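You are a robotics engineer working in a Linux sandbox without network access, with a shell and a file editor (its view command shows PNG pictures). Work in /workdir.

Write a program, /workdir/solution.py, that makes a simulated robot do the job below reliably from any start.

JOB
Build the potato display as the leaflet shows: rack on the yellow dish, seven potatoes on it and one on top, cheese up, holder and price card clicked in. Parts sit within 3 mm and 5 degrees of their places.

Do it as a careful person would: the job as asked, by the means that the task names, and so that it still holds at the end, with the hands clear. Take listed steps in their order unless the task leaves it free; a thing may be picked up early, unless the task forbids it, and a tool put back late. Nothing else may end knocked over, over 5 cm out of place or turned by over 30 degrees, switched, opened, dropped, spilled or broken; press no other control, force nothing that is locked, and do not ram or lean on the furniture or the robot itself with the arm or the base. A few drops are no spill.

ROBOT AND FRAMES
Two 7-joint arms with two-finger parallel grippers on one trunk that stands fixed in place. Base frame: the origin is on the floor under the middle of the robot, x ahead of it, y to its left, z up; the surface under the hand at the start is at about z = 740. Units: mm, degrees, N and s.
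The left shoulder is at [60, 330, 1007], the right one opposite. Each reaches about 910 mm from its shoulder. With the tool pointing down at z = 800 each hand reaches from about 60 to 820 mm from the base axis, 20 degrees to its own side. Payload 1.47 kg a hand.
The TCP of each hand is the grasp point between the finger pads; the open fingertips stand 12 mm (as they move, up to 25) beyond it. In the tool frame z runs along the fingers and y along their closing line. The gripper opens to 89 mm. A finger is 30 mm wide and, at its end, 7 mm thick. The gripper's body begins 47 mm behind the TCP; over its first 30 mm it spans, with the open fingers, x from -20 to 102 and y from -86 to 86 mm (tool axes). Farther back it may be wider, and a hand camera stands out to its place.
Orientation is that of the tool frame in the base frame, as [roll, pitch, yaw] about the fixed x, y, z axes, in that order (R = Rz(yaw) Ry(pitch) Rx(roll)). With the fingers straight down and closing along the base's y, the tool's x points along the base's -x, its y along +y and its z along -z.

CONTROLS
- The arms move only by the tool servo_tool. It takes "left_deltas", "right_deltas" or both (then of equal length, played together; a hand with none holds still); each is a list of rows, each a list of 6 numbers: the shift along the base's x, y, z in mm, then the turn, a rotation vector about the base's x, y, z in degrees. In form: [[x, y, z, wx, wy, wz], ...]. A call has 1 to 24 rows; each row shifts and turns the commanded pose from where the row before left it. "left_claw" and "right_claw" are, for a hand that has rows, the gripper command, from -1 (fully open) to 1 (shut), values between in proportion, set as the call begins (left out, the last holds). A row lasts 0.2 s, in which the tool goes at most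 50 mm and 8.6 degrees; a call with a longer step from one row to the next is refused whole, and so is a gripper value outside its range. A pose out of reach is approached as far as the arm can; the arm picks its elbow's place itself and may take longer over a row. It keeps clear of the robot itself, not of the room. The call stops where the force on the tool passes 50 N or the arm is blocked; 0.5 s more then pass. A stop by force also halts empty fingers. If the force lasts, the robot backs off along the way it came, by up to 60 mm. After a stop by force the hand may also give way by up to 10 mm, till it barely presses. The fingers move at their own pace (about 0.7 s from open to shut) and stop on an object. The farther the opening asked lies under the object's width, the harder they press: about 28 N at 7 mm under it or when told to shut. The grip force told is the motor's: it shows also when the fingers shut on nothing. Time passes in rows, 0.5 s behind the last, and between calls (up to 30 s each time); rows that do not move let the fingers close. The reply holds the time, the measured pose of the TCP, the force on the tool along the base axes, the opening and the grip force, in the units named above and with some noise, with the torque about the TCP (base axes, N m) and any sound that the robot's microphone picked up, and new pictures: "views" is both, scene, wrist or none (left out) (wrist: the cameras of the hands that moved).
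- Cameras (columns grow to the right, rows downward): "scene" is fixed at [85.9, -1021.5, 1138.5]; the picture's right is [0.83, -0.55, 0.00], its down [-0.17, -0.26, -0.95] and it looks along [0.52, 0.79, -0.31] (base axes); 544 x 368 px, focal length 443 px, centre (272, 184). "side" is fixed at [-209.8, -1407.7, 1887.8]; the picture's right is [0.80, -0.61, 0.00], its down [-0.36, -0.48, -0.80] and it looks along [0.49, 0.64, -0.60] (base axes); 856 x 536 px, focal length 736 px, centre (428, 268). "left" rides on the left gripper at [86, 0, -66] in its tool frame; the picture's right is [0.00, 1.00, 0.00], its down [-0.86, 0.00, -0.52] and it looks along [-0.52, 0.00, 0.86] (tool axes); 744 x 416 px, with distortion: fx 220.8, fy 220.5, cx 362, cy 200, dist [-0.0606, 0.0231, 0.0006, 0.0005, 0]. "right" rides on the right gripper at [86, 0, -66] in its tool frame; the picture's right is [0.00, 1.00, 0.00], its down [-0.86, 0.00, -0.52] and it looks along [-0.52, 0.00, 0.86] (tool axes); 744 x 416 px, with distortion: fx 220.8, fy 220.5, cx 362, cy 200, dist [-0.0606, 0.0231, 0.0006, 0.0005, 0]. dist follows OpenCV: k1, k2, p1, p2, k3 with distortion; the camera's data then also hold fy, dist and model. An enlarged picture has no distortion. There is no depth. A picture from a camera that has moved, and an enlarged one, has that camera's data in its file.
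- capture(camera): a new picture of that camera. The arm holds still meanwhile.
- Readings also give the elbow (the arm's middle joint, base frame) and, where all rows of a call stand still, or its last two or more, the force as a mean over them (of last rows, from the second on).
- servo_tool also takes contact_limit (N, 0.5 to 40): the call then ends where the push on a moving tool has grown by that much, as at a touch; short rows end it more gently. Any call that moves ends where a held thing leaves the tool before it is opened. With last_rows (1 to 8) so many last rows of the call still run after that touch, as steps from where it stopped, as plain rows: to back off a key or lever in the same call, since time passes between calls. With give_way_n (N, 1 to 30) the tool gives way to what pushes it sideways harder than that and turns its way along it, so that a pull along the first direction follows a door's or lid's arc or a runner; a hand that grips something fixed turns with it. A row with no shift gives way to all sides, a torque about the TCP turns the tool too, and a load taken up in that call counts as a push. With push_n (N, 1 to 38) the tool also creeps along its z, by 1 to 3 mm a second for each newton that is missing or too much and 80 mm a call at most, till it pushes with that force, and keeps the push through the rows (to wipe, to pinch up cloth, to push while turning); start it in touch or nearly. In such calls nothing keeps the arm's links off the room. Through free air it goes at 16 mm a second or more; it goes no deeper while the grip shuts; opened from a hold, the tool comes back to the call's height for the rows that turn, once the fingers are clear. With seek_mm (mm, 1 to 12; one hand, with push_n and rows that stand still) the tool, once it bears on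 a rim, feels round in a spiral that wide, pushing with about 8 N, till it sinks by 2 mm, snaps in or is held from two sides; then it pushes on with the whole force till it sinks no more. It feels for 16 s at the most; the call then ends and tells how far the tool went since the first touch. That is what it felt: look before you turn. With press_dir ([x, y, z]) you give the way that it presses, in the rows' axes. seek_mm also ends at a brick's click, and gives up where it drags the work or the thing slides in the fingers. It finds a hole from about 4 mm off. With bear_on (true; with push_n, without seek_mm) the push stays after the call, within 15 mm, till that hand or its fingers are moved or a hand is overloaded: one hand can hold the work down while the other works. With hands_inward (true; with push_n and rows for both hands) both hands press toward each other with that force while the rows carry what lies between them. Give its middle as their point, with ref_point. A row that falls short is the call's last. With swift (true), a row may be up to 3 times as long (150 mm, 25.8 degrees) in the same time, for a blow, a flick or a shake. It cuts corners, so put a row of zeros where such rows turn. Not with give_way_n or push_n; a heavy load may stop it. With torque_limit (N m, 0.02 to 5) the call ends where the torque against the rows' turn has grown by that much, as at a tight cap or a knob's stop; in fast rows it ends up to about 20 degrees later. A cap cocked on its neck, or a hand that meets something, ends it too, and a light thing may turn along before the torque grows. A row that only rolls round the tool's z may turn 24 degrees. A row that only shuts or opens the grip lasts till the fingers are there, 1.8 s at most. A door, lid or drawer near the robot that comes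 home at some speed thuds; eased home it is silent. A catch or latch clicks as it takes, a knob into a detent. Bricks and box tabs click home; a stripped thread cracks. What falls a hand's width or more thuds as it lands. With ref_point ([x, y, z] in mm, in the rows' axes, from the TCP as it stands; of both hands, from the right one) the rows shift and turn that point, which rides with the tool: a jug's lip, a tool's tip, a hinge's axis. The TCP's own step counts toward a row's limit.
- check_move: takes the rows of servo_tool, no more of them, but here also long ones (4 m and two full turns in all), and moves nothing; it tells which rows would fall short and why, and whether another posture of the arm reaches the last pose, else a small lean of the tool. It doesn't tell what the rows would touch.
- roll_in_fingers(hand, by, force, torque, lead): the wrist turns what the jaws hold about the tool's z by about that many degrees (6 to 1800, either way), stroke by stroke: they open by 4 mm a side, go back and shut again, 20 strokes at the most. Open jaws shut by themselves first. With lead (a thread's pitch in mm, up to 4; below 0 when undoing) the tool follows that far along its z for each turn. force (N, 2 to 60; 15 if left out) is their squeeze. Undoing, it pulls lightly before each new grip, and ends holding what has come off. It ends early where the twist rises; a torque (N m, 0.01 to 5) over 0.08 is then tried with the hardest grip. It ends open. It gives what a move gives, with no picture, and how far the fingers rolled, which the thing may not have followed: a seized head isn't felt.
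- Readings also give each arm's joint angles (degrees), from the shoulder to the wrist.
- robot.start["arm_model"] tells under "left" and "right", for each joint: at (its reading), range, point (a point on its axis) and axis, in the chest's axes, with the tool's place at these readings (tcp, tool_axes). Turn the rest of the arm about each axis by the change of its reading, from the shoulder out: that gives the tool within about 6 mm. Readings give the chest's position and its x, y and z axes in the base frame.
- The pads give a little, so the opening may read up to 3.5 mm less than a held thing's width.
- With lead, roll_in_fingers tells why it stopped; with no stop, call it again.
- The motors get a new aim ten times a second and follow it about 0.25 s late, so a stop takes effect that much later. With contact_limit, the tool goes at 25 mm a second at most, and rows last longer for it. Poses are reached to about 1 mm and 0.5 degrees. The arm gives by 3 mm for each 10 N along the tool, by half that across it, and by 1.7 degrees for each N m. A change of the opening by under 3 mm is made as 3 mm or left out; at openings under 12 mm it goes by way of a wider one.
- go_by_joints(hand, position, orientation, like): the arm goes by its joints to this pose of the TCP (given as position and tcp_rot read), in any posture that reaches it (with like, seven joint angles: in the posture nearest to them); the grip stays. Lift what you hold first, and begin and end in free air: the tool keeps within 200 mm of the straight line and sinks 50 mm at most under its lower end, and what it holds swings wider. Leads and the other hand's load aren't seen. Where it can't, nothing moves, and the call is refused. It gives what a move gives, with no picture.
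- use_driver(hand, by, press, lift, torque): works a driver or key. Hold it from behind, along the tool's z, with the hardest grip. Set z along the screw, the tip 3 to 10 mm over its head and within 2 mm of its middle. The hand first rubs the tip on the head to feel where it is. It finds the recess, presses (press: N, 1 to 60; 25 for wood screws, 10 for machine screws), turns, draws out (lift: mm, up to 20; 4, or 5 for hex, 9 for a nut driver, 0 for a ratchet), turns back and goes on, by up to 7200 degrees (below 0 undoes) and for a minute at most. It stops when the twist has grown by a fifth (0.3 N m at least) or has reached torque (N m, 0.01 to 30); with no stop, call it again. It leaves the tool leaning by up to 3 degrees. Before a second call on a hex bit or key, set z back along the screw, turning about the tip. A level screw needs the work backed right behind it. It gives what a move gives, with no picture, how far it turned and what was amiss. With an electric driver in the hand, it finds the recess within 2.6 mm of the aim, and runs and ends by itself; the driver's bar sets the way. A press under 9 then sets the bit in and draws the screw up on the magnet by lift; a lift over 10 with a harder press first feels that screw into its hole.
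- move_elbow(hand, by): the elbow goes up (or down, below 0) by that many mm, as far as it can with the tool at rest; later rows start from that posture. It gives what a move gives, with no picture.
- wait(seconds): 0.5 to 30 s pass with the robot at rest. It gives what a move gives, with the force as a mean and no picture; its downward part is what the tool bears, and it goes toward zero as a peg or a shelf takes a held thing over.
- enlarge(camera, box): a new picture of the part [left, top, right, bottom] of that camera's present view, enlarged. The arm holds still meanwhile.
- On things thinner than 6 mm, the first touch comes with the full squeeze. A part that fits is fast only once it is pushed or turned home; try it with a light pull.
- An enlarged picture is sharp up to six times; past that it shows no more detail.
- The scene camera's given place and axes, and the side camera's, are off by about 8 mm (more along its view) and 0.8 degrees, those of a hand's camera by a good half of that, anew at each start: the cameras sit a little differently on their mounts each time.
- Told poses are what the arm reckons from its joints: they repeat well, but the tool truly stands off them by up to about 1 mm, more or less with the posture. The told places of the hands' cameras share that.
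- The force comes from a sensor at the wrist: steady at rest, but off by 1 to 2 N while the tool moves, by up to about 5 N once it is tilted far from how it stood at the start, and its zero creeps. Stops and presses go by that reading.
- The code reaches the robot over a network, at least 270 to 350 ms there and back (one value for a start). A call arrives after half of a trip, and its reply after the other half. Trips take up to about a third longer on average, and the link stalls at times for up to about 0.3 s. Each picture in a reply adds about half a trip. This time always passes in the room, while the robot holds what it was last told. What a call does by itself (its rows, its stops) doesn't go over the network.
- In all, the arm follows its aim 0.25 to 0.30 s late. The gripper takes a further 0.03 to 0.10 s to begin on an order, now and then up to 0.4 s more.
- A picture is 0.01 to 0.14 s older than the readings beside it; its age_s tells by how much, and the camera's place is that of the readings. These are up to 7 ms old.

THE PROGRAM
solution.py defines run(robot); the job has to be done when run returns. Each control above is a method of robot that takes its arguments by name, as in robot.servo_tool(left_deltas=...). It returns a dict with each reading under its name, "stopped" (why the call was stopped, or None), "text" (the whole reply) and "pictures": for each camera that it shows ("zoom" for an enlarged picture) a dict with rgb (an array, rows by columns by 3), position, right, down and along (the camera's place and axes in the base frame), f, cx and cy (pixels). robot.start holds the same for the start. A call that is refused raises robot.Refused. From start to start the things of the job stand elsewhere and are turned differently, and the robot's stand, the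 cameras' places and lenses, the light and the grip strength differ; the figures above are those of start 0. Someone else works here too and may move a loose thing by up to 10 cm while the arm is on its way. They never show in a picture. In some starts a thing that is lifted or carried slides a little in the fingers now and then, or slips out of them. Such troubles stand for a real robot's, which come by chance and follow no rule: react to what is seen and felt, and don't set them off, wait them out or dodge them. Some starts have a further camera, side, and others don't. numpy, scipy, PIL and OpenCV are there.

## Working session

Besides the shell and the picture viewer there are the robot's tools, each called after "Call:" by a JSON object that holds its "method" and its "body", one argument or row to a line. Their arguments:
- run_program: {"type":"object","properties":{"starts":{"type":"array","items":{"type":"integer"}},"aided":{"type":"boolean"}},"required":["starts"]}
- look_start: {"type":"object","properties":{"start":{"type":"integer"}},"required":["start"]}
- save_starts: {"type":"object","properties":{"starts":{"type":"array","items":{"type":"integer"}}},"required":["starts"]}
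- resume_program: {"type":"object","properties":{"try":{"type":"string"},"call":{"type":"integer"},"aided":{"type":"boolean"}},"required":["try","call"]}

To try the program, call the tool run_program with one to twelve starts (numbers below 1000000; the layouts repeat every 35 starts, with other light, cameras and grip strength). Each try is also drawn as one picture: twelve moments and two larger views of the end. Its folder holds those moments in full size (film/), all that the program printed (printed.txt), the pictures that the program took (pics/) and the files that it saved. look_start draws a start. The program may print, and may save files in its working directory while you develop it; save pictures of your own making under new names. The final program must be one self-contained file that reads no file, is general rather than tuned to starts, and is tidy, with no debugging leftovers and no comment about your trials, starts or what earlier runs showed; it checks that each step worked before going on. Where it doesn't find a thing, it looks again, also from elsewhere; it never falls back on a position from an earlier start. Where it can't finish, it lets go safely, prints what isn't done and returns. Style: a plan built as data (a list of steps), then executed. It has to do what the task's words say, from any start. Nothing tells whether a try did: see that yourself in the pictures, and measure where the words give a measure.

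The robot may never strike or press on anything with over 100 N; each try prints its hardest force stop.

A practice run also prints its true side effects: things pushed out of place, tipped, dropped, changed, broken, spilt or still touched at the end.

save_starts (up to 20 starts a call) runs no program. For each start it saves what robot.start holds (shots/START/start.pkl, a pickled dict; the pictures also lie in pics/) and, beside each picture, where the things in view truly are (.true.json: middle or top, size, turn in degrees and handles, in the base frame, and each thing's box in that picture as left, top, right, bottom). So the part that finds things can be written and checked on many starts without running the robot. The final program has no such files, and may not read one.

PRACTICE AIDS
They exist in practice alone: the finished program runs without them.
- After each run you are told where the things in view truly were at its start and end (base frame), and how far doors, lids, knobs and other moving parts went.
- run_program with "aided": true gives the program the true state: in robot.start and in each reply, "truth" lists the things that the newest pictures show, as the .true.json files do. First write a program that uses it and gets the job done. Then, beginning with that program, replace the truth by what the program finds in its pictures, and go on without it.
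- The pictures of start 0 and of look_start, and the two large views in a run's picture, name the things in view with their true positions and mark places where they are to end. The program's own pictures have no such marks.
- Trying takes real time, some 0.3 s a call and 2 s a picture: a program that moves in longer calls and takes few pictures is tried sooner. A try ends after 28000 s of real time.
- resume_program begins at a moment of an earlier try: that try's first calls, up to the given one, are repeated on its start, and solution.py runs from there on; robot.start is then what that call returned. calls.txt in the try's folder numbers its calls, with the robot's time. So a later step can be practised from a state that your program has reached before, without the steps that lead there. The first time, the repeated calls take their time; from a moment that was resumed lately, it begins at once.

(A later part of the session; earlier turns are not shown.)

Call:
{"method": "run_program", "body": {
  "starts": [314,339,310,311,312,313,315,316,317,318,319,320],
  "aided": false
}}

```text
start 314: the program ran to its end; ended at 1093 s after 740 calls; force stops 0; side effects: none; picture: runs/067_start314/film.png
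truly, at the start (base frame, mm): square yellow dish middle [616.0, -238.0, 776.0], turned -89.0 degrees; potato rack middle [510.0, -533.0, 765.0], turned 4.0 degrees; cheese potato middle [473.0, 59.0, 764.0], turned 178.0 degrees; cheese potato middle [480.0, 144.0, 764.0], turned 171.0 degrees; cheese potato middle [486.0, 227.0, 764.0], turned -4.0 degrees; cheese potato middle [570.0, 50.0, 764.0], turned 175.0 degrees; cheese potato middle [576.0, 133.0, 764.0], turned -9.0 degrees; cheese potato middle [585.0, 222.0, 764.0], turned 180.0 degrees; cheese potato middle [666.0, 38.0, 764.0], turned -1.0 degrees; cheese potato middle [676.0, 127.0, 764.0], turned 173.0 degrees; card holder middle [950.0, -300.0, 811.0], turned -117.0 degrees; cheese potato price card middle [899.0, -404.0, 781.0], turned -117.0 degrees; dark baking tray middle [577.0, 134.0, 746.0], turned -95.0 degrees
truly, at the end (base frame, mm): square yellow dish middle [616.0, -238.0, 776.0], turned -89.0 degrees; potato rack middle [615.0, -238.0, 820.0], turned -89.0 degrees; cheese potato middle [684.0, -284.0, 835.0], turned -89.0 degrees; cheese potato middle [683.0, -188.0, 835.0], turned -89.0 degrees; cheese potato middle [613.0, -160.0, 835.0], turned -89.0 degrees; cheese potato middle [615.0, -313.0, 835.0], turned -89.0 degrees; cheese potato middle [615.0, -237.0, 835.0], turned -89.0 degrees; cheese potato middle [543.0, -191.0, 835.0], turned -89.0 degrees; cheese potato middle [545.0, -287.0, 835.0], turned -89.0 degrees; cheese potato middle [614.0, -238.0, 874.0], turned -89.0 degrees; card holder middle [723.0, -236.0, 881.0], turned -88.0 degrees; cheese potato price card middle [724.0, -236.0, 969.0], turned -88.0 degrees; uncapped kale pouch middle [607.0, 400.0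, 806.0], turned -87.0 degrees; uncapped carrot pouch middle [607.0, 520.0, 806.0], turned -93.0 degrees; uncapped kale pouch middle [677.0, 400.0, 806.0], turned -92.0 degrees; uncapped carrot pouch middle [677.0, 520.0, 806.0], turned -88.0 degrees
truly, parts that move: pizza box inner wall turns from 90 (shut) to 0 (open) degrees: 0 at the start, 0 to 0 on the way, 0 at the end; pizza box wall top turns from 90 (shut) to 0 (open) degrees: -0 at the start, -0 to -0 on the way, -0 at the end; pizza box right front ear turns from 90 (shut) to 0 (open) degrees: -0 at the start, -0 to -0 on the way, -0 at the end; pizza box front wall turns from 90 (shut) to 0 (open) degrees: -0 at the start, -0 to -0 on the way, -0 at the end
The potato display is built.

start 339: the program ran to its end; ended at 1260 s after 843 calls; force stops 0; side effects: none; picture: runs/067_start339/film.png
truly, at the start (base frame, mm): square yellow dish middle [522.0, -179.0, 776.0], turned 93.0 degrees; potato rack middle [651.0, -485.0, 765.0], turned -15.0 degrees; cheese potato middle [533.0, 113.0, 764.0], turned 177.0 degrees; cheese potato middle [543.0, 199.0, 764.0], turned 170.0 degrees; cheese potato middle [549.0, 281.0, 764.0], turned -5.0 degrees; cheese potato middle [631.0, 103.0, 764.0], turned 174.0 degrees; cheese potato middle [638.0, 186.0, 764.0], turned -10.0 degrees; cheese potato middle [649.0, 274.0, 764.0], turned 179.0 degrees; cheese potato middle [726.0, 90.0, 764.0], turned -2.0 degrees; cheese potato middle [738.0, 178.0, 764.0], turned 172.0 degrees; card holder middle [931.0, -235.0, 811.0], turned -121.0 degrees; cheese potato price card middle [873.0, -335.0, 781.0], turned -121.0 degrees; uncapped kale pouch middle [607.0, 450.0, 806.0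], turned -87.0 degrees; dark baking tray middle [639.0, 187.0, 746.0], turned -96.0 degrees
truly, at the end (base frame, mm): square yellow dish middle [522.0, -179.0, 776.0], turned 93.0 degrees; potato rack middle [521.0, -178.0, 820.0], turned -87.0 degrees; cheese potato middle [593.0, -221.0, 835.0], turned -87.0 degrees; cheese potato middle [524.0, -254.0, 835.0], turned -87.0 degrees; cheese potato middle [516.0, -100.0, 835.0], turned -87.0 degrees; cheese potato middle [587.0, -125.0, 835.0], turned -87.0 degrees; cheese potato middle [520.0, -178.0, 835.0], turned -87.0 degrees; cheese potato middle [447.0, -133.0, 835.0], turned -87.0 degrees; cheese potato middle [452.0, -229.0, 835.0], turned -87.0 degrees; cheese potato middle [520.0, -177.0, 874.0], turned -87.0 degrees; card holder middle [630.0, -172.0, 881.0], turned -87.0 degrees; cheese potato price card middle [630.0, -172.0, 969.0], turned -87.0 degrees; uncapped kale pouch middle [607.0, 450.0, 806.0], turned -87.0 degrees; uncapped carrot pouch middle [607.0, 570.0, 806.0], turned -93.0 degrees; uncapped kale pouch middle [677.0, 450.0, 806.0], turned -92.0 degrees; uncapped carrot pouch middle [677.0, 570.0, 806.0], turned -88.0 degrees
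truly, parts that move: pizza box inner wall turns from 90 (shut) to 0 (open) degrees: 0 at the start, 0 to 0 on the way, 0 at the end; pizza box wall top turns from 90 (shut) to 0 (open) degrees: -0 at the start, -0 to -0 on the way, -0 at the end; pizza box left front ear turns from 90 (shut) to 0 (open) degrees: -0 at the start, -0 to -0 on the way, -0 at the end; pizza box front wall turns from 90 (shut) to 0 (open) degrees: -0 at the start, -0 to -0 on the way, -0 at the end
The potato display is built.

start 310: the program ran to its end; ended at 1136 s after 771 calls; force stops 0; side effects: none; picture: runs/067_start310/film.png
truly, at the start (base frame, mm): square yellow dish middle [624.0, -153.0, 776.0], turned -93.0 degrees; potato rack middle [489.0, -504.0, 765.0], turned -106.0 degrees; cheese potato middle [469.0, 77.0, 764.0], turned -178.0 degrees; cheese potato middle [471.0, 162.0, 764.0], turned 175.0 degrees; cheese potato middle [470.0, 245.0, 764.0], turned 0.0 degrees; cheese potato middle [568.0, 75.0, 764.0], turned 179.0 degrees; cheese potato middle [567.0, 158.0, 764.0], turned -5.0 degrees; cheese potato middle [570.0, 247.0, 764.0], turned -176.0 degrees; cheese potato middle [664.0, 70.0, 764.0], turned 3.0 degrees; cheese potato middle [667.0, 160.0, 764.0], turned 177.0 degrees; card holder middle [730.0, -466.0, 811.0], turned -70.0 degrees; cheese potato price card middle [770.0, -574.0, 781.0], turned -70.0 degrees; uncapped kale pouch middle [557.0, 400.0, 806.0], turned -87.0 degrees; dark baking tray middle [568.0, 159.0, 746.0], turned -91.0 degrees; uncapped kale pouch middle [627.0, 400.0, 806.0], turned -92.0 degrees; uncapped kale pouch middle [697.0, 400.0, 806.0], turned -89.0 degrees
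truly, at the end (base frame, mm): square yellow dish middle [624.0, -153.0, 776.0], turned -93.0 degrees; potato rack middle [625.0, -152.0, 820.0], turned -93.0 degrees; cheese potato middle [690.0, -203.0, 835.0], turned -93.0 degrees; cheese potato middle [695.0, -107.0, 835.0], turned -93.0 degrees; cheese potato middle [627.0, -74.0, 835.0], turned -93.0 degrees; cheese potato middle [619.0, -228.0, 835.0], turned -93.0 degrees; cheese potato middle [623.0, -151.0, 835.0], turned -93.0 degrees; cheese potato middle [556.0, -99.0, 835.0], turned -93.0 degrees; cheese potato middle [551.0, -197.0, 835.0], turned -93.0 degrees; cheese potato middle [622.0, -150.0, 874.0], turned -93.0 degrees; card holder middle [732.0, -157.0, 881.0], turned -92.0 degrees; cheese potato price card middle [732.0, -157.0, 969.0], turned -92.0 degrees; uncapped kale pouch middle [557.0, 400.0, 806.0], turned -87.0 degrees; uncapped carrot pouch middle [557.0, 520.0, 806.0], turned -93.0 degrees; uncapped kale pouch middle [627.0, 400.0, 806.0], turned -92.0 degrees; uncapped carrot pouch middle [627.0, 520.0, 806.0], turned -88.0 degrees
truly, parts that move: pizza box inner wall turns from 90 (shut) to 0 (open) degrees: 0 at the start, 0 to 0 on the way, 0 at the end; pizza box wall top turns from 90 (shut) to 0 (open) degrees: -0 at the start, -0 to -0 on the way, -0 at the end; pizza box front wall turns from 90 (shut) to 0 (open) degrees: -0 at the start, -0 to -0 on the way, -0 at the end; pizza box right front ear turns from 90 (shut) to 0 (open) degrees: -0 at the start, -0 to -0 on the way, -0 at the end; pizza box left front ear turns from 90 (shut) to 0 (open) degrees: -0 at the start, -0 to -0 on the way, -0 at the end
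middle potato on the rack: the potato is not where it was
The potato display is built.

start 311: the program ran to its end; ended at 1440 s after 949 calls; force stops 0; side effects: none; picture: runs/067_start311/film.png
truly, at the start (base frame, mm): square yellow dish middle [667.0, -220.0, 776.0], turned -90.0 degrees; potato rack middle [528.0, -556.0, 765.0], turned 126.0 degrees; cheese potato middle [515.0, 24.0, 764.0], turned 175.0 degrees; cheese potato middle [528.0, 109.0, 764.0], turned 168.0 degrees; cheese potato middle [537.0, 192.0, 764.0], turned -7.0 degrees; cheese potato middle [613.0, 10.0, 764.0], turned 172.0 degrees; cheese potato middle [622.0, 93.0, 764.0], turned -12.0 degrees; cheese potato middle [637.0, 181.0, 764.0], turned 177.0 degrees; cheese potato middle [707.0, -6.0, 764.0], turned -4.0 degrees; cheese potato middle [722.0, 82.0, 764.0], turned 170.0 degrees; card holder middle [908.0, -390.0, 811.0], turned -104.0 degrees; cheese potato price card middle [881.0, -502.0, 781.0], turned -104.0 degrees; dark baking tray middle [623.0, 94.0, 746.0], turned -98.0 degrees; uncapped kale pouch middle [607.0, 350.0, 806.0], turned -87.0 degrees; uncapped kale pouch middle [677.0, 350.0, 806.0], turned -92.0 degrees
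truly, at the end (base frame, mm): square yellow dish middle [665.0, -219.0, 776.0], turned -90.0 degrees; potato rack middle [665.0, -219.0, 820.0], turned -90.0 degrees; cheese potato middle [593.0, -171.0, 835.0], turned -90.0 degrees; cheese potato middle [663.0, -140.0, 835.0], turned -90.0 degrees; cheese potato middle [732.0, -266.0, 835.0], turned -89.0 degrees; cheese potato middle [664.0, -218.0, 874.0], turned -90.0 degrees; cheese potato middle [594.0, -267.0, 835.0], turned -90.0 degrees; cheese potato middle [663.0, -295.0, 835.0], turned -90.0 degrees; cheese potato middle [733.0, -169.0, 835.0], turned -90.0 degrees; cheese potato middle [663.0, -218.0, 835.0], turned -90.0 degrees; card holder middle [773.0, -217.0, 881.0], turned -90.0 degrees; cheese potato price card middle [773.0, -214.0, 969.0], turned -89.0 degrees; uncapped kale pouch middle [607.0, 350.0, 806.0], turned -87.0 degrees; uncapped carrot pouch middle [607.0, 470.0, 806.0], turned -93.0 degrees; uncapped kale pouch middle [677.0, 350.0, 806.0], turned -92.0 degrees; uncapped carrot pouch middle [677.0, 470.0, 806.0], turned -88.0 degrees
truly, parts that move: pizza box inner wall turns from 90 (shut) to 0 (open) degrees: 0 at the start, 0 to 0 on the way, 0 at the end; pizza box wall top turns from 90 (shut) to 0 (open) degrees: -0 at the start, -0 to -0 on the way, -0 at the end
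back right potato on the rack: the right hand was stopped
back right potato on the rack: the right hand was stopped
The potato display is built.

start 312: the program ran to its end; ended at 1132 s after 760 calls; force stops 0; side effects: none; picture: runs/067_start312/film.png
truly, at the start (base frame, mm): square yellow dish middle [514.0, -164.0, 776.0], turned -175.0 degrees; potato rack middle [574.0, -518.0, 765.0], turned 35.0 degrees; cheese potato middle [520.0, 89.0, 764.0], turned -179.0 degrees; cheese potato middle [523.0, 174.0, 764.0], turned 174.0 degrees; cheese potato middle [523.0, 257.0, 764.0], turned -1.0 degrees; cheese potato middle [618.0, 86.0, 764.0], turned 178.0 degrees; cheese potato middle [618.0, 169.0, 764.0], turned -6.0 degrees; cheese potato middle [623.0, 258.0, 764.0], turned -177.0 degrees; cheese potato middle [714.0, 80.0, 764.0], turned 2.0 degrees; cheese potato middle [719.0, 169.0, 764.0], turned 176.0 degrees; card holder middle [879.0, -372.0, 811.0], turned -82.0 degrees; cheese potato price card middle [896.0, -486.0, 781.0], turned -82.0 degrees; uncapped kale pouch middle [557.0, 400.0, 806.0], turned -87.0 degrees; uncapped kale pouch middle [627.0, 400.0, 806.0], turned -92.0 degrees; dark baking tray middle [620.0, 170.0, 746.0], turned -92.0 degrees; uncapped carrot pouch middle [557.0, 520.0, 806.0], turned -93.0 degrees
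truly, at the end (base frame, mm): square yellow dish middle [514.0, -164.0, 776.0], turned -175.0 degrees; potato rack middle [514.0, -163.0, 820.0], turned -85.0 degrees; cheese potato middle [586.0, -204.0, 835.0], turned -86.0 degrees; cheese potato middle [578.0, -109.0, 835.0], turned -85.0 degrees; cheese potato middle [512.0, -162.0, 835.0], turned -85.0 degrees; cheese potato middle [518.0, -238.0, 835.0], turned -85.0 degrees; cheese potato middle [506.0, -85.0, 835.0], turned -86.0 degrees; cheese potato middle [438.0, -120.0, 835.0], turned -85.0 degrees; cheese potato middle [446.0, -215.0, 835.0], turned -86.0 degrees; cheese potato middle [512.0, -162.0, 874.0], turned -85.0 degrees; card holder middle [622.0, -154.0, 881.0], turned -85.0 degrees; cheese potato price card middle [622.0, -154.0, 969.0], turned -86.0 degrees; uncapped kale pouch middle [557.0, 400.0, 806.0], turned -87.0 degrees; uncapped carrot pouch middle [557.0, 520.0, 806.0], turned -93.0 degrees; uncapped kale pouch middle [627.0, 400.0, 806.0], turned -92.0 degrees; uncapped carrot pouch middle [627.0, 520.0, 806.0], turned -88.0 degrees
The potato display is built.

start 313: the program ran to its end; ended at 1465 s after 952 calls; force stops 0; side effects: none; picture: runs/067_start313/film.png
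truly, at the start (base frame, mm): square yellow dish middle [613.0, -114.0, 776.0], turned -89.0 degrees; potato rack middle [513.0, -429.0, 765.0], turned -120.0 degrees; cheese potato middle [485.0, 103.0, 764.0], turned -172.0 degrees; cheese potato middle [478.0, 188.0, 764.0], turned -179.0 degrees; cheese potato middle [469.0, 271.0, 764.0], turned 6.0 degrees; cheese potato middle [583.0, 111.0, 764.0], turned -175.0 degrees; cheese potato middle [574.0, 194.0, 764.0], turned 1.0 degrees; cheese potato middle [568.0, 283.0, 764.0], turned -170.0 degrees; cheese potato middle [679.0, 117.0, 764.0], turned 9.0 degrees; cheese potato middle [673.0, 206.0, 764.0], turned -177.0 degrees; card holder middle [762.0, -358.0, 811.0], turned -70.0 degrees; cheese potato price card middle [802.0, -466.0, 781.0], turned -70.0 degrees; uncapped kale pouch middle [557.0, 450.0, 806.0], turned -87.0 degrees; dark baking tray middle [575.0, 195.0, 746.0], turned -85.0 degrees; uncapped kale pouch middle [627.0, 450.0, 806.0], turned -92.0 degrees; uncapped kale pouch middle [697.0, 450.0, 806.0], turned -89.0 degrees
truly, at the end (base frame, mm): square yellow dish middle [613.0, -114.0, 776.0], turned -89.0 degrees; potato rack middle [613.0, -114.0, 820.0], turned -89.0 degrees; cheese potato middle [681.0, -160.0, 835.0], turned -89.0 degrees; cheese potato middle [681.0, -64.0, 835.0], turned -89.0 degrees; cheese potato middle [612.0, -114.0, 835.0], turned -89.0 degrees; cheese potato middle [613.0, -190.0, 835.0], turned -89.0 degrees; cheese potato middle [610.0, -37.0, 835.0], turned -89.0 degrees; cheese potato middle [541.0, -66.0, 835.0], turned -89.0 degrees; cheese potato middle [541.0, -163.0, 835.0], turned -89.0 degrees; cheese potato middle [611.0, -112.0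, 874.0], turned -90.0 degrees; card holder middle [721.0, -112.0, 881.0], turned -89.0 degrees; cheese potato price card middle [641.0, -476.0, 756.0], turned -105.0 degrees; uncapped kale pouch middle [557.0, 450.0, 806.0], turned -87.0 degrees; uncapped carrot pouch middle [557.0, 570.0, 806.0], turned -93.0 degrees; uncapped kale pouch middle [627.0, 450.0, 806.0], turned -92.0 degrees; uncapped carrot pouch middle [627.0, 570.0, 806.0], turned -88.0 degrees
truly, parts that move: pizza box inner wall turns from 90 (shut) to 0 (open) degrees: 0 at the start, 0 to 0 on the way, 0 at the end; pizza box wall top turns from 90 (shut) to 0 (open) degrees: -0 at the start, -0 to -0 on the way, -0 at the end; pizza box front wall turns from 90 (shut) to 0 (open) degrees: -0 at the start, -0 to -0 on the way, -0 at the end; pizza box right front ear turns from 90 (shut) to 0 (open) degrees: -0 at the start, -0 to -0 on the way, -0 at the end; pizza box left front ear turns from 90 (shut) to 0 (open) degrees: -0 at the start, -0 to -0 on the way, -0 at the end
price card clicked in: the card is not seen in the fingers
price card clicked in: the table's edge is not to be seen
price card clicked in: the table's edge is not to be seen
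price card clicked in: the table's edge is not to be seen
price card clicked in: the table's edge is not to be seen
price card clicked in: the table's edge is not to be seen
block back in its place: the fingers met something on their way down
block back in its place: the fingers met something on their way down
block back in its place: the fingers met something on their way down
block back in its place: the fingers met something on their way down
block back in its place: the fingers met something on their way down
block back in its place: the fingers met something on their way down
Not done: price card clicked in; block back in its place

start 315: the program ran to its end; ended at 1204 s after 821 calls; force stops 0; side effects: none; picture: runs/067_start315/film.png
truly, at the start (base frame, mm): square yellow dish middle [575.0, -186.0, 776.0], turned -93.0 degrees; potato rack middle [471.0, -529.0, 765.0], turned -11.0 degrees; cheese potato middle [476.0, 60.0, 764.0], turned -179.0 degrees; cheese potato middle [479.0, 146.0, 764.0], turned 174.0 degrees; cheese potato middle [480.0, 229.0, 764.0], turned -1.0 degrees; cheese potato middle [574.0, 57.0, 764.0], turned 178.0 degrees; cheese potato middle [575.0, 140.0, 764.0], turned -6.0 degrees; cheese potato middle [580.0, 229.0, 764.0], turned -177.0 degrees; cheese potato middle [670.0, 50.0, 764.0], turned 2.0 degrees; cheese potato middle [675.0, 139.0, 764.0], turned 176.0 degrees; card holder middle [769.0, -467.0, 811.0], turned -55.0 degrees; cheese potato price card middle [835.0, -561.0, 781.0], turned -55.0 degrees; dark baking tray middle [576.0, 141.0, 746.0], turned -92.0 degrees; uncapped kale pouch middle [557.0, 400.0, 806.0], turned -87.0 degrees; uncapped kale pouch middle [627.0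, 400.0, 806.0], turned -92.0 degrees; uncapped kale pouch middle [697.0, 400.0, 806.0], turned -89.0 degrees
truly, at the end (base frame, mm): square yellow dish middle [575.0, -186.0, 776.0], turned -93.0 degrees; potato rack middle [576.0, -187.0, 820.0], turned -93.0 degrees; cheese potato middle [642.0, -237.0, 835.0], turned -93.0 degrees; cheese potato middle [647.0, -142.0, 835.0], turned -94.0 degrees; cheese potato middle [570.0, -264.0, 835.0], turned -93.0 degrees; cheese potato middle [575.0, -186.0, 874.0], turned -93.0 degrees; cheese potato middle [507.0, -134.0, 835.0], turned -93.0 degrees; cheese potato middle [579.0, -108.0, 835.0], turned -93.0 degrees; cheese potato middle [574.0, -186.0, 835.0], turned -93.0 degrees; cheese potato middle [502.0, -230.0, 835.0], turned -93.0 degrees; card holder middle [684.0, -193.0, 881.0], turned -92.0 degrees; cheese potato price card middle [684.0, -193.0, 969.0], turned -92.0 degrees; uncapped kale pouch middle [557.0, 400.0, 806.0], turned -87.0 degrees; uncapped carrot pouch middle [557.0, 520.0, 806.0], turned -93.0 degrees; uncapped kale pouch middle [627.0, 400.0, 806.0], turned -92.0 degrees; uncapped carrot pouch middle [627.0, 520.0, 806.0], turned -88.0 degrees
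truly, parts that move: pizza box inner wall turns from 90 (shut) to 0 (open) degrees: 0 at the start, 0 to 0 on the way, 0 at the end; pizza box wall top turns from 90 (shut) to 0 (open) degrees: -0 at the start, -0 to -0 on the way, -0 at the end; pizza box right front ear turns from 90 (shut) to 0 (open) degrees: -0 at the start, -0 to -0 on the way, -0 at the end; pizza box left front ear turns from 90 (shut) to 0 (open) degrees: -0 at the start, -0 to -0 on the way, -0 at the end
right potato on the rack: the right hand was stopped
front left potato on the rack: the fingers met something on their way down
The potato display is built.

start 316: the program ran to its end; ended at 1245 s after 805 calls; force stops 0; side effects: none; picture: runs/067_start316/film.png
truly, at the start (base frame, mm): square yellow dish middle [597.0, -164.0, 776.0], turned -87.0 degrees; potato rack middle [484.0, -495.0, 765.0], turned 53.0 degrees; cheese potato middle [528.0, 66.0, 764.0], turned -176.0 degrees; cheese potato middle [528.0, 152.0, 764.0], turned 177.0 degrees; cheese potato middle [525.0, 235.0, 764.0], turned 2.0 degrees; cheese potato middle [626.0, 67.0, 764.0], turned -179.0 degrees; cheese potato middle [623.0, 150.0, 764.0], turned -3.0 degrees; cheese potato middle [625.0, 239.0, 764.0], turned -174.0 degrees; cheese potato middle [723.0, 65.0, 764.0], turned 5.0 degrees; cheese potato middle [724.0, 154.0, 764.0], turned 179.0 degrees; card holder middle [818.0, -361.0, 811.0], turned -66.0 degrees; cheese potato price card middle [866.0, -465.0, 781.0], turned -66.0 degrees; uncapped kale pouch middle [557.0, 400.0, 806.0], turned -87.0 degrees; dark baking tray middle [625.0, 152.0, 746.0], turned -89.0 degrees; uncapped kale pouch middle [627.0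, 400.0, 806.0], turned -92.0 degrees; uncapped kale pouch middle [697.0, 400.0, 806.0], turned -89.0 degrees
truly, at the end (base frame, mm): square yellow dish middle [597.0, -164.0, 776.0], turned -87.0 degrees; potato rack middle [596.0, -165.0, 820.0], turned -87.0 degrees; cheese potato middle [667.0, -209.0, 835.0], turned -87.0 degrees; cheese potato middle [662.0, -112.0, 835.0], turned -87.0 degrees; cheese potato middle [596.0, -164.0, 835.0], turned -87.0 degrees; cheese potato middle [599.0, -241.0, 835.0], turned -87.0 degrees; cheese potato middle [590.0, -88.0, 835.0], turned -87.0 degrees; cheese potato middle [523.0, -120.0, 835.0], turned -87.0 degrees; cheese potato middle [528.0, -216.0, 835.0], turned -87.0 degrees; cheese potato middle [594.0, -164.0, 874.0], turned -87.0 degrees; card holder middle [705.0, -159.0, 881.0], turned -87.0 degrees; cheese potato price card middle [705.0, -159.0, 969.0], turned -87.0 degrees; uncapped kale pouch middle [557.0, 400.0, 806.0], turned -87.0 degrees; uncapped carrot pouch middle [557.0, 520.0, 806.0], turned -93.0 degrees; uncapped kale pouch middle [627.0, 400.0, 806.0], turned -92.0 degrees; uncapped carrot pouch middle [627.0, 520.0, 806.0], turned -88.0 degrees
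potato on top: the left hand was stopped
The potato display is built.

start 317: the program ran to its end; ended at 1099 s after 735 calls; force stops 0; side effects: none; picture: runs/067_start317/film.png
truly, at the start (base frame, mm): square yellow dish middle [684.0, -232.0, 776.0], turned -93.0 degrees; potato rack middle [586.0, -554.0, 765.0], turned 159.0 degrees; cheese potato middle [521.0, -10.0, 764.0], turned -178.0 degrees; cheese potato middle [523.0, 76.0, 764.0], turned 175.0 degrees; cheese potato middle [522.0, 159.0, 764.0], turned 0.0 degrees; cheese potato middle [620.0, -11.0, 764.0], turned 179.0 degrees; cheese potato middle [619.0, 72.0, 764.0], turned -5.0 degrees; cheese potato middle [622.0, 161.0, 764.0], turned -176.0 degrees; cheese potato middle [716.0, -16.0, 764.0], turned 3.0 degrees; cheese potato middle [719.0, 73.0, 764.0], turned 177.0 degrees; card holder middle [857.0, -487.0, 811.0], turned -102.0 degrees; cheese potato price card middle [834.0, -599.0, 781.0], turned -102.0 degrees; dark baking tray middle [620.0, 73.0, 746.0], turned -91.0 degrees; uncapped kale pouch middle [607.0, 350.0, 806.0], turned -87.0 degrees
truly, at the end (base frame, mm): square yellow dish middle [684.0, -231.0, 776.0], turned -93.0 degrees; potato rack middle [684.0, -231.0, 820.0], turned -93.0 degrees; cheese potato middle [750.0, -281.0, 835.0], turned -93.0 degrees; cheese potato middle [755.0, -185.0, 835.0], turned -93.0 degrees; cheese potato middle [682.0, -230.0, 835.0], turned -93.0 degrees; cheese potato middle [679.0, -306.0, 835.0], turned -93.0 degrees; cheese potato middle [687.0, -153.0, 835.0], turned -93.0 degrees; cheese potato middle [616.0, -178.0, 835.0], turned -93.0 degrees; cheese potato middle [610.0, -275.0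, 835.0], turned -93.0 degrees; cheese potato middle [683.0, -229.0, 874.0], turned -93.0 degrees; card holder middle [792.0, -236.0, 881.0], turned -93.0 degrees; cheese potato price card middle [792.0, -237.0, 969.0], turned -93.0 degrees; uncapped kale pouch middle [607.0, 350.0, 806.0], turned -87.0 degrees; uncapped carrot pouch middle [607.0, 470.0, 806.0], turned -93.0 degrees; uncapped kale pouch middle [677.0, 350.0, 806.0], turned -92.0 degrees; uncapped carrot pouch middle [677.0, 470.0, 806.0], turned -88.0 degrees
truly, parts that move: pizza box inner wall turns from 90 (shut) to 0 (open) degrees: 0 at the start, 0 to 0 on the way, 0 at the end; pizza box wall top turns from 90 (shut) to 0 (open) degrees: -0 at the start, -0 to -0 on the way, -0 at the end; pizza box left front ear turns from 90 (shut) to 0 (open) degrees: -0 at the start, -0 to -0 on the way, -0 at the end
The potato display is built.

start 318: the program ran to its end; ended at 1175 s after 796 calls; force stops 0; side effects: none; picture: runs/067_start318/film.png
truly, at the start (base frame, mm): square yellow dish middle [627.0, -176.0, 776.0], turned -91.0 degrees; potato rack middle [606.0, -517.0, 765.0], turned -112.0 degrees; cheese potato middle [484.0, 57.0, 764.0], turned -177.0 degrees; cheese potato middle [484.0, 143.0, 764.0], turned 176.0 degrees; cheese potato middle [481.0, 225.0, 764.0], turned 1.0 degrees; cheese potato middle [582.0, 57.0, 764.0], turned -180.0 degrees; cheese potato middle [579.0, 140.0, 764.0], turned -4.0 degrees; cheese potato middle [581.0, 229.0, 764.0], turned -175.0 degrees; cheese potato middle [678.0, 54.0, 764.0], turned 4.0 degrees; cheese potato middle [679.0, 143.0, 764.0], turned 178.0 degrees; card holder middle [873.0,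 -411.0, 811.0], turned -104.0 degrees; cheese potato price card middle [847.0, -523.0, 781.0], turned -104.0 degrees; dark baking tray middle [580.0, 141.0, 746.0], turned -90.0 degrees; uncapped kale pouch middle [607.0, 400.0, 806.0], turned -87.0 degrees; uncapped kale pouch middle [677.0, 400.0, 806.0], turned -92.0 degrees
truly, at the end (base frame, mm): square yellow dish middle [627.0, -176.0, 776.0], turned -91.0 degrees; potato rack middle [626.0, -177.0, 820.0], turned -91.0 degrees; cheese potato middle [694.0, -225.0, 835.0], turned -91.0 degrees; cheese potato middle [695.0, -129.0, 835.0], turned -91.0 degrees; cheese potato middle [625.0, -176.0, 835.0], turned -91.0 degrees; cheese potato middle [624.0, -253.0, 835.0], turned -91.0 degrees; cheese potato middle [626.0, -99.0, 835.0], turned -91.0 degrees; cheese potato middle [555.0, -127.0, 835.0], turned -91.0 degrees; cheese potato middle [554.0, -223.0, 835.0], turned -91.0 degrees; cheese potato middle [625.0, -176.0, 874.0], turned -91.0 degrees; card holder middle [734.0, -178.0, 881.0], turned -91.0 degrees; cheese potato price card middle [735.0, -178.0, 969.0], turned -91.0 degrees; uncapped kale pouch middle [607.0, 400.0, 806.0], turned -87.0 degrees; uncapped carrot pouch middle [607.0, 520.0, 806.0], turned -93.0 degrees; uncapped kale pouch middle [677.0, 400.0, 806.0], turned -92.0 degrees; uncapped carrot pouch middle [677.0, 520.0, 806.0], turned -88.0 degrees
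truly, parts that move: pizza box inner wall turns from 90 (shut) to 0 (open) degrees: 0 at the start, 0 to 0 on the way, 0 at the end; pizza box wall top turns from 90 (shut) to 0 (open) degrees: -0 at the start, -0 to -0 on the way, -0 at the end; pizza box front wall turns from 90 (shut) to 0 (open) degrees: -0 at the start, -0 to -0 on the way, -0 at the end; pizza box left front ear turns from 90 (shut) to 0 (open) degrees: -0 at the start, -0 to -0 on the way, -0 at the end
The potato display is built.

start 319: the program ran to its end; ended at 1071 s after 724 calls; force stops 0; side effects: none; picture: runs/067_start319/film.png
truly, at the start (base frame, mm): square yellow dish middle [589.0, -199.0, 776.0], turned -87.0 degrees; potato rack middle [463.0, -528.0, 765.0], turned -51.0 degrees; cheese potato middle [509.0, 53.0, 764.0], turned -171.0 degrees; cheese potato middle [500.0, 139.0, 764.0], turned -178.0 degrees; cheese potato middle [488.0, 221.0, 764.0], turned 7.0 degrees; cheese potato middle [606.0, 64.0, 764.0], turned -174.0 degrees; cheese potato middle [595.0, 146.0, 764.0], turned 2.0 degrees; cheese potato middle [587.0, 235.0, 764.0], turned -169.0 degrees; cheese potato middle [702.0, 71.0, 764.0], turned 10.0 degrees; cheese potato middle [694.0, 160.0, 764.0], turned -176.0 degrees; card holder middle [832.0, -350.0, 811.0], turned -89.0 degrees; cheese potato price card middle [836.0, -465.0, 781.0], turned -89.0 degrees; dark baking tray middle [596.0, 148.0, 746.0], turned -84.0 degrees; uncapped kale pouch middle [557.0, 400.0, 806.0], turned -87.0 degrees; uncapped kale pouch middle [627.0, 400.0, 806.0], turned -92.0 degrees; uncapped kale pouch middle [697.0, 400.0, 806.0], turned -89.0 degrees
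truly, at the end (base frame, mm): square yellow dish middle [589.0, -199.0, 776.0], turned -87.0 degrees; potato rack middle [590.0, -199.0, 820.0], turned -87.0 degrees; cheese potato middle [660.0, -243.0, 835.0], turned -87.0 degrees; cheese potato middle [656.0, -146.0, 835.0], turned -87.0 degrees; cheese potato middle [588.0, -198.0, 835.0], turned -87.0 degrees; cheese potato middle [592.0, -275.0, 835.0], turned -87.0 degrees; cheese potato middle [584.0, -122.0, 835.0], turned -87.0 degrees; cheese potato middle [516.0, -154.0, 835.0], turned -87.0 degrees; cheese potato middle [521.0, -250.0, 835.0], turned -87.0 degrees; cheese potato middle [588.0, -199.0, 874.0], turned -87.0 degrees; card holder middle [698.0, -194.0, 881.0], turned -87.0 degrees; cheese potato price card middle [699.0, -194.0, 969.0], turned -87.0 degrees; uncapped kale pouch middle [557.0, 400.0, 806.0], turned -87.0 degrees; uncapped carrot pouch middle [557.0, 520.0, 806.0], turned -93.0 degrees; uncapped kale pouch middle [627.0, 400.0, 806.0], turned -92.0 degrees; uncapped carrot pouch middle [627.0, 520.0, 806.0], turned -88.0 degrees
truly, parts that move: pizza box inner wall turns from 90 (shut) to 0 (open) degrees: 0 at the start, 0 to 0 on the way, 0 at the end
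The potato display is built.

start 320: the program ran to its end; ended at 1097 s after 737 calls; force stops 0; side effects: none; picture: runs/067_start320/film.png
truly, at the start (base frame, mm): square yellow dish middle [607.0, -158.0, 776.0], turned -85.0 degrees; potato rack middle [537.0, -483.0, 765.0], turned 26.0 degrees; cheese potato middle [449.0, 87.0, 764.0], turned 177.0 degrees; cheese potato middle [457.0, 172.0, 764.0], turned 170.0 degrees; cheese potato middle [463.0, 255.0, 764.0], turned -5.0 degrees; cheese potato middle [546.0, 77.0, 764.0], turned 174.0 degrees; cheese potato middle [552.0, 160.0, 764.0], turned -10.0 degrees; cheese potato middle [563.0, 248.0, 764.0], turned 179.0 degrees; cheese potato middle [641.0, 64.0, 764.0], turned -2.0 degrees; cheese potato middle [652.0, 153.0, 764.0], turned 172.0 degrees; card holder middle [802.0, -420.0, 811.0], turned -65.0 degrees; cheese potato price card middle [850.0, -524.0, 781.0], turned -65.0 degrees; dark baking tray middle [553.0, 161.0, 746.0], turned -96.0 degrees; uncapped kale pouch middle [557.0, 400.0, 806.0], turned -87.0 degrees
truly, at the end (base frame, mm): square yellow dish middle [607.0, -158.0, 776.0], turned -85.0 degrees; potato rack middle [606.0, -158.0, 820.0], turned -86.0 degrees; cheese potato middle [678.0, -199.0, 835.0], turned -85.0 degrees; cheese potato middle [610.0, -233.0, 835.0], turned -86.0 degrees; cheese potato middle [598.0, -80.0, 835.0], turned -86.0 degrees; cheese potato middle [671.0, -103.0, 835.0], turned -86.0 degrees; cheese potato middle [605.0, -157.0, 835.0], turned -85.0 degrees; cheese potato middle [531.0, -114.0, 835.0], turned -86.0 degrees; cheese potato middle [604.0, -157.0, 874.0], turned -86.0 degrees; cheese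 potato middle [538.0, -210.0, 835.0], turned -86.0 degrees; card holder middle [714.0, -149.0, 881.0], turned -85.0 degrees; cheese potato price card middle [713.0, -149.0, 969.0], turned -85.0 degrees; uncapped kale pouch middle [557.0, 400.0, 806.0], turned -87.0 degrees; uncapped carrot pouch middle [557.0, 520.0, 806.0], turned -93.0 degrees; uncapped kale pouch middle [627.0, 400.0, 806.0], turned -92.0 degrees; uncapped carrot pouch middle [627.0, 520.0, 806.0], turned -88.0 degrees
truly, parts that move: pizza box left front ear turns from 90 (shut) to 0 (open) degrees: -0 at the start, -0 to -0 on the way, -0 at the end; pizza box inner wall turns from 90 (shut) to 0 (open) degrees: 0 at the start, 0 to 0 on the way, 0 at the end
middle potato on the rack: the potato is not where it was
The potato display is built.
```

```bash
cd /workdir; md5sum solution.py /tmp/final_067.py; ls runs | tail -15; ls runs/067_start313 runs/067_start313/film; ls runs/067_start313/pics | tail -40; cat runs/067_start313/printed.txt
```

```text
b05270b2b414e65c60b3f86c63a0594a  solution.py
b05270b2b414e65c60b3f86c63a0594a  /tmp/final_067.py
065_start7
065_start94
066_start69
067_start310
067_start311
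067_start312
067_start313
067_start314
067_start315
067_start316
067_start317
067_start318
067_start319
067_start320
067_start339
runs/067_start313:
calls.txt
film
film.png
pics
printed.txt
solution.py

runs/067_start313/film:
00_0s.png
01_48s.png
02_86s.png
03_143s.png
04_224s.png
05_355s.png
06_488s.png
07_671s.png
08_826s.png
09_1021s.png
10_1196s.png
11_1465s.png
822_zoom.json
822_zoom.png
827_zoom.json
827_zoom.png
830_zoom.json
830_zoom.png
834_right.json
834_right.png
847_zoom.json
847_zoom.png
853_zoom.json
853_zoom.png
856_zoom.json
856_zoom.png
860_right.json
860_right.png
873_zoom.json
873_zoom.png
878_zoom.json
878_zoom.png
881_zoom.json
881_zoom.png
885_right.json
885_right.png
899_zoom.json
899_zoom.png
912_zoom.json
912_zoom.png
926_zoom.json
926_zoom.png
941_zoom.json
941_zoom.png
955_zoom.json
955_zoom.png
969_zoom.json
969_zoom.png
984_zoom.json
984_zoom.png
998_zoom.json
998_zoom.png
price card clicked in: the card is not seen in the fingers
price card clicked in: the table's edge is not to be seen
price card clicked in: the table's edge is not to be seen
price card clicked in: the table's edge is not to be seen
price card clicked in: the table's edge is not to be seen
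price card clicked in: the table's edge is not to be seen
block back in its place: the fingers met something on their way down
block back in its place: the fingers met something on their way down
block back in its place: the fingers met something on their way down
block back in its place: the fingers met something on their way down
block back in its place: the fingers met something on their way down
block back in its place: the fingers met something on their way down
Not done: price card clicked in; block back in its place
```

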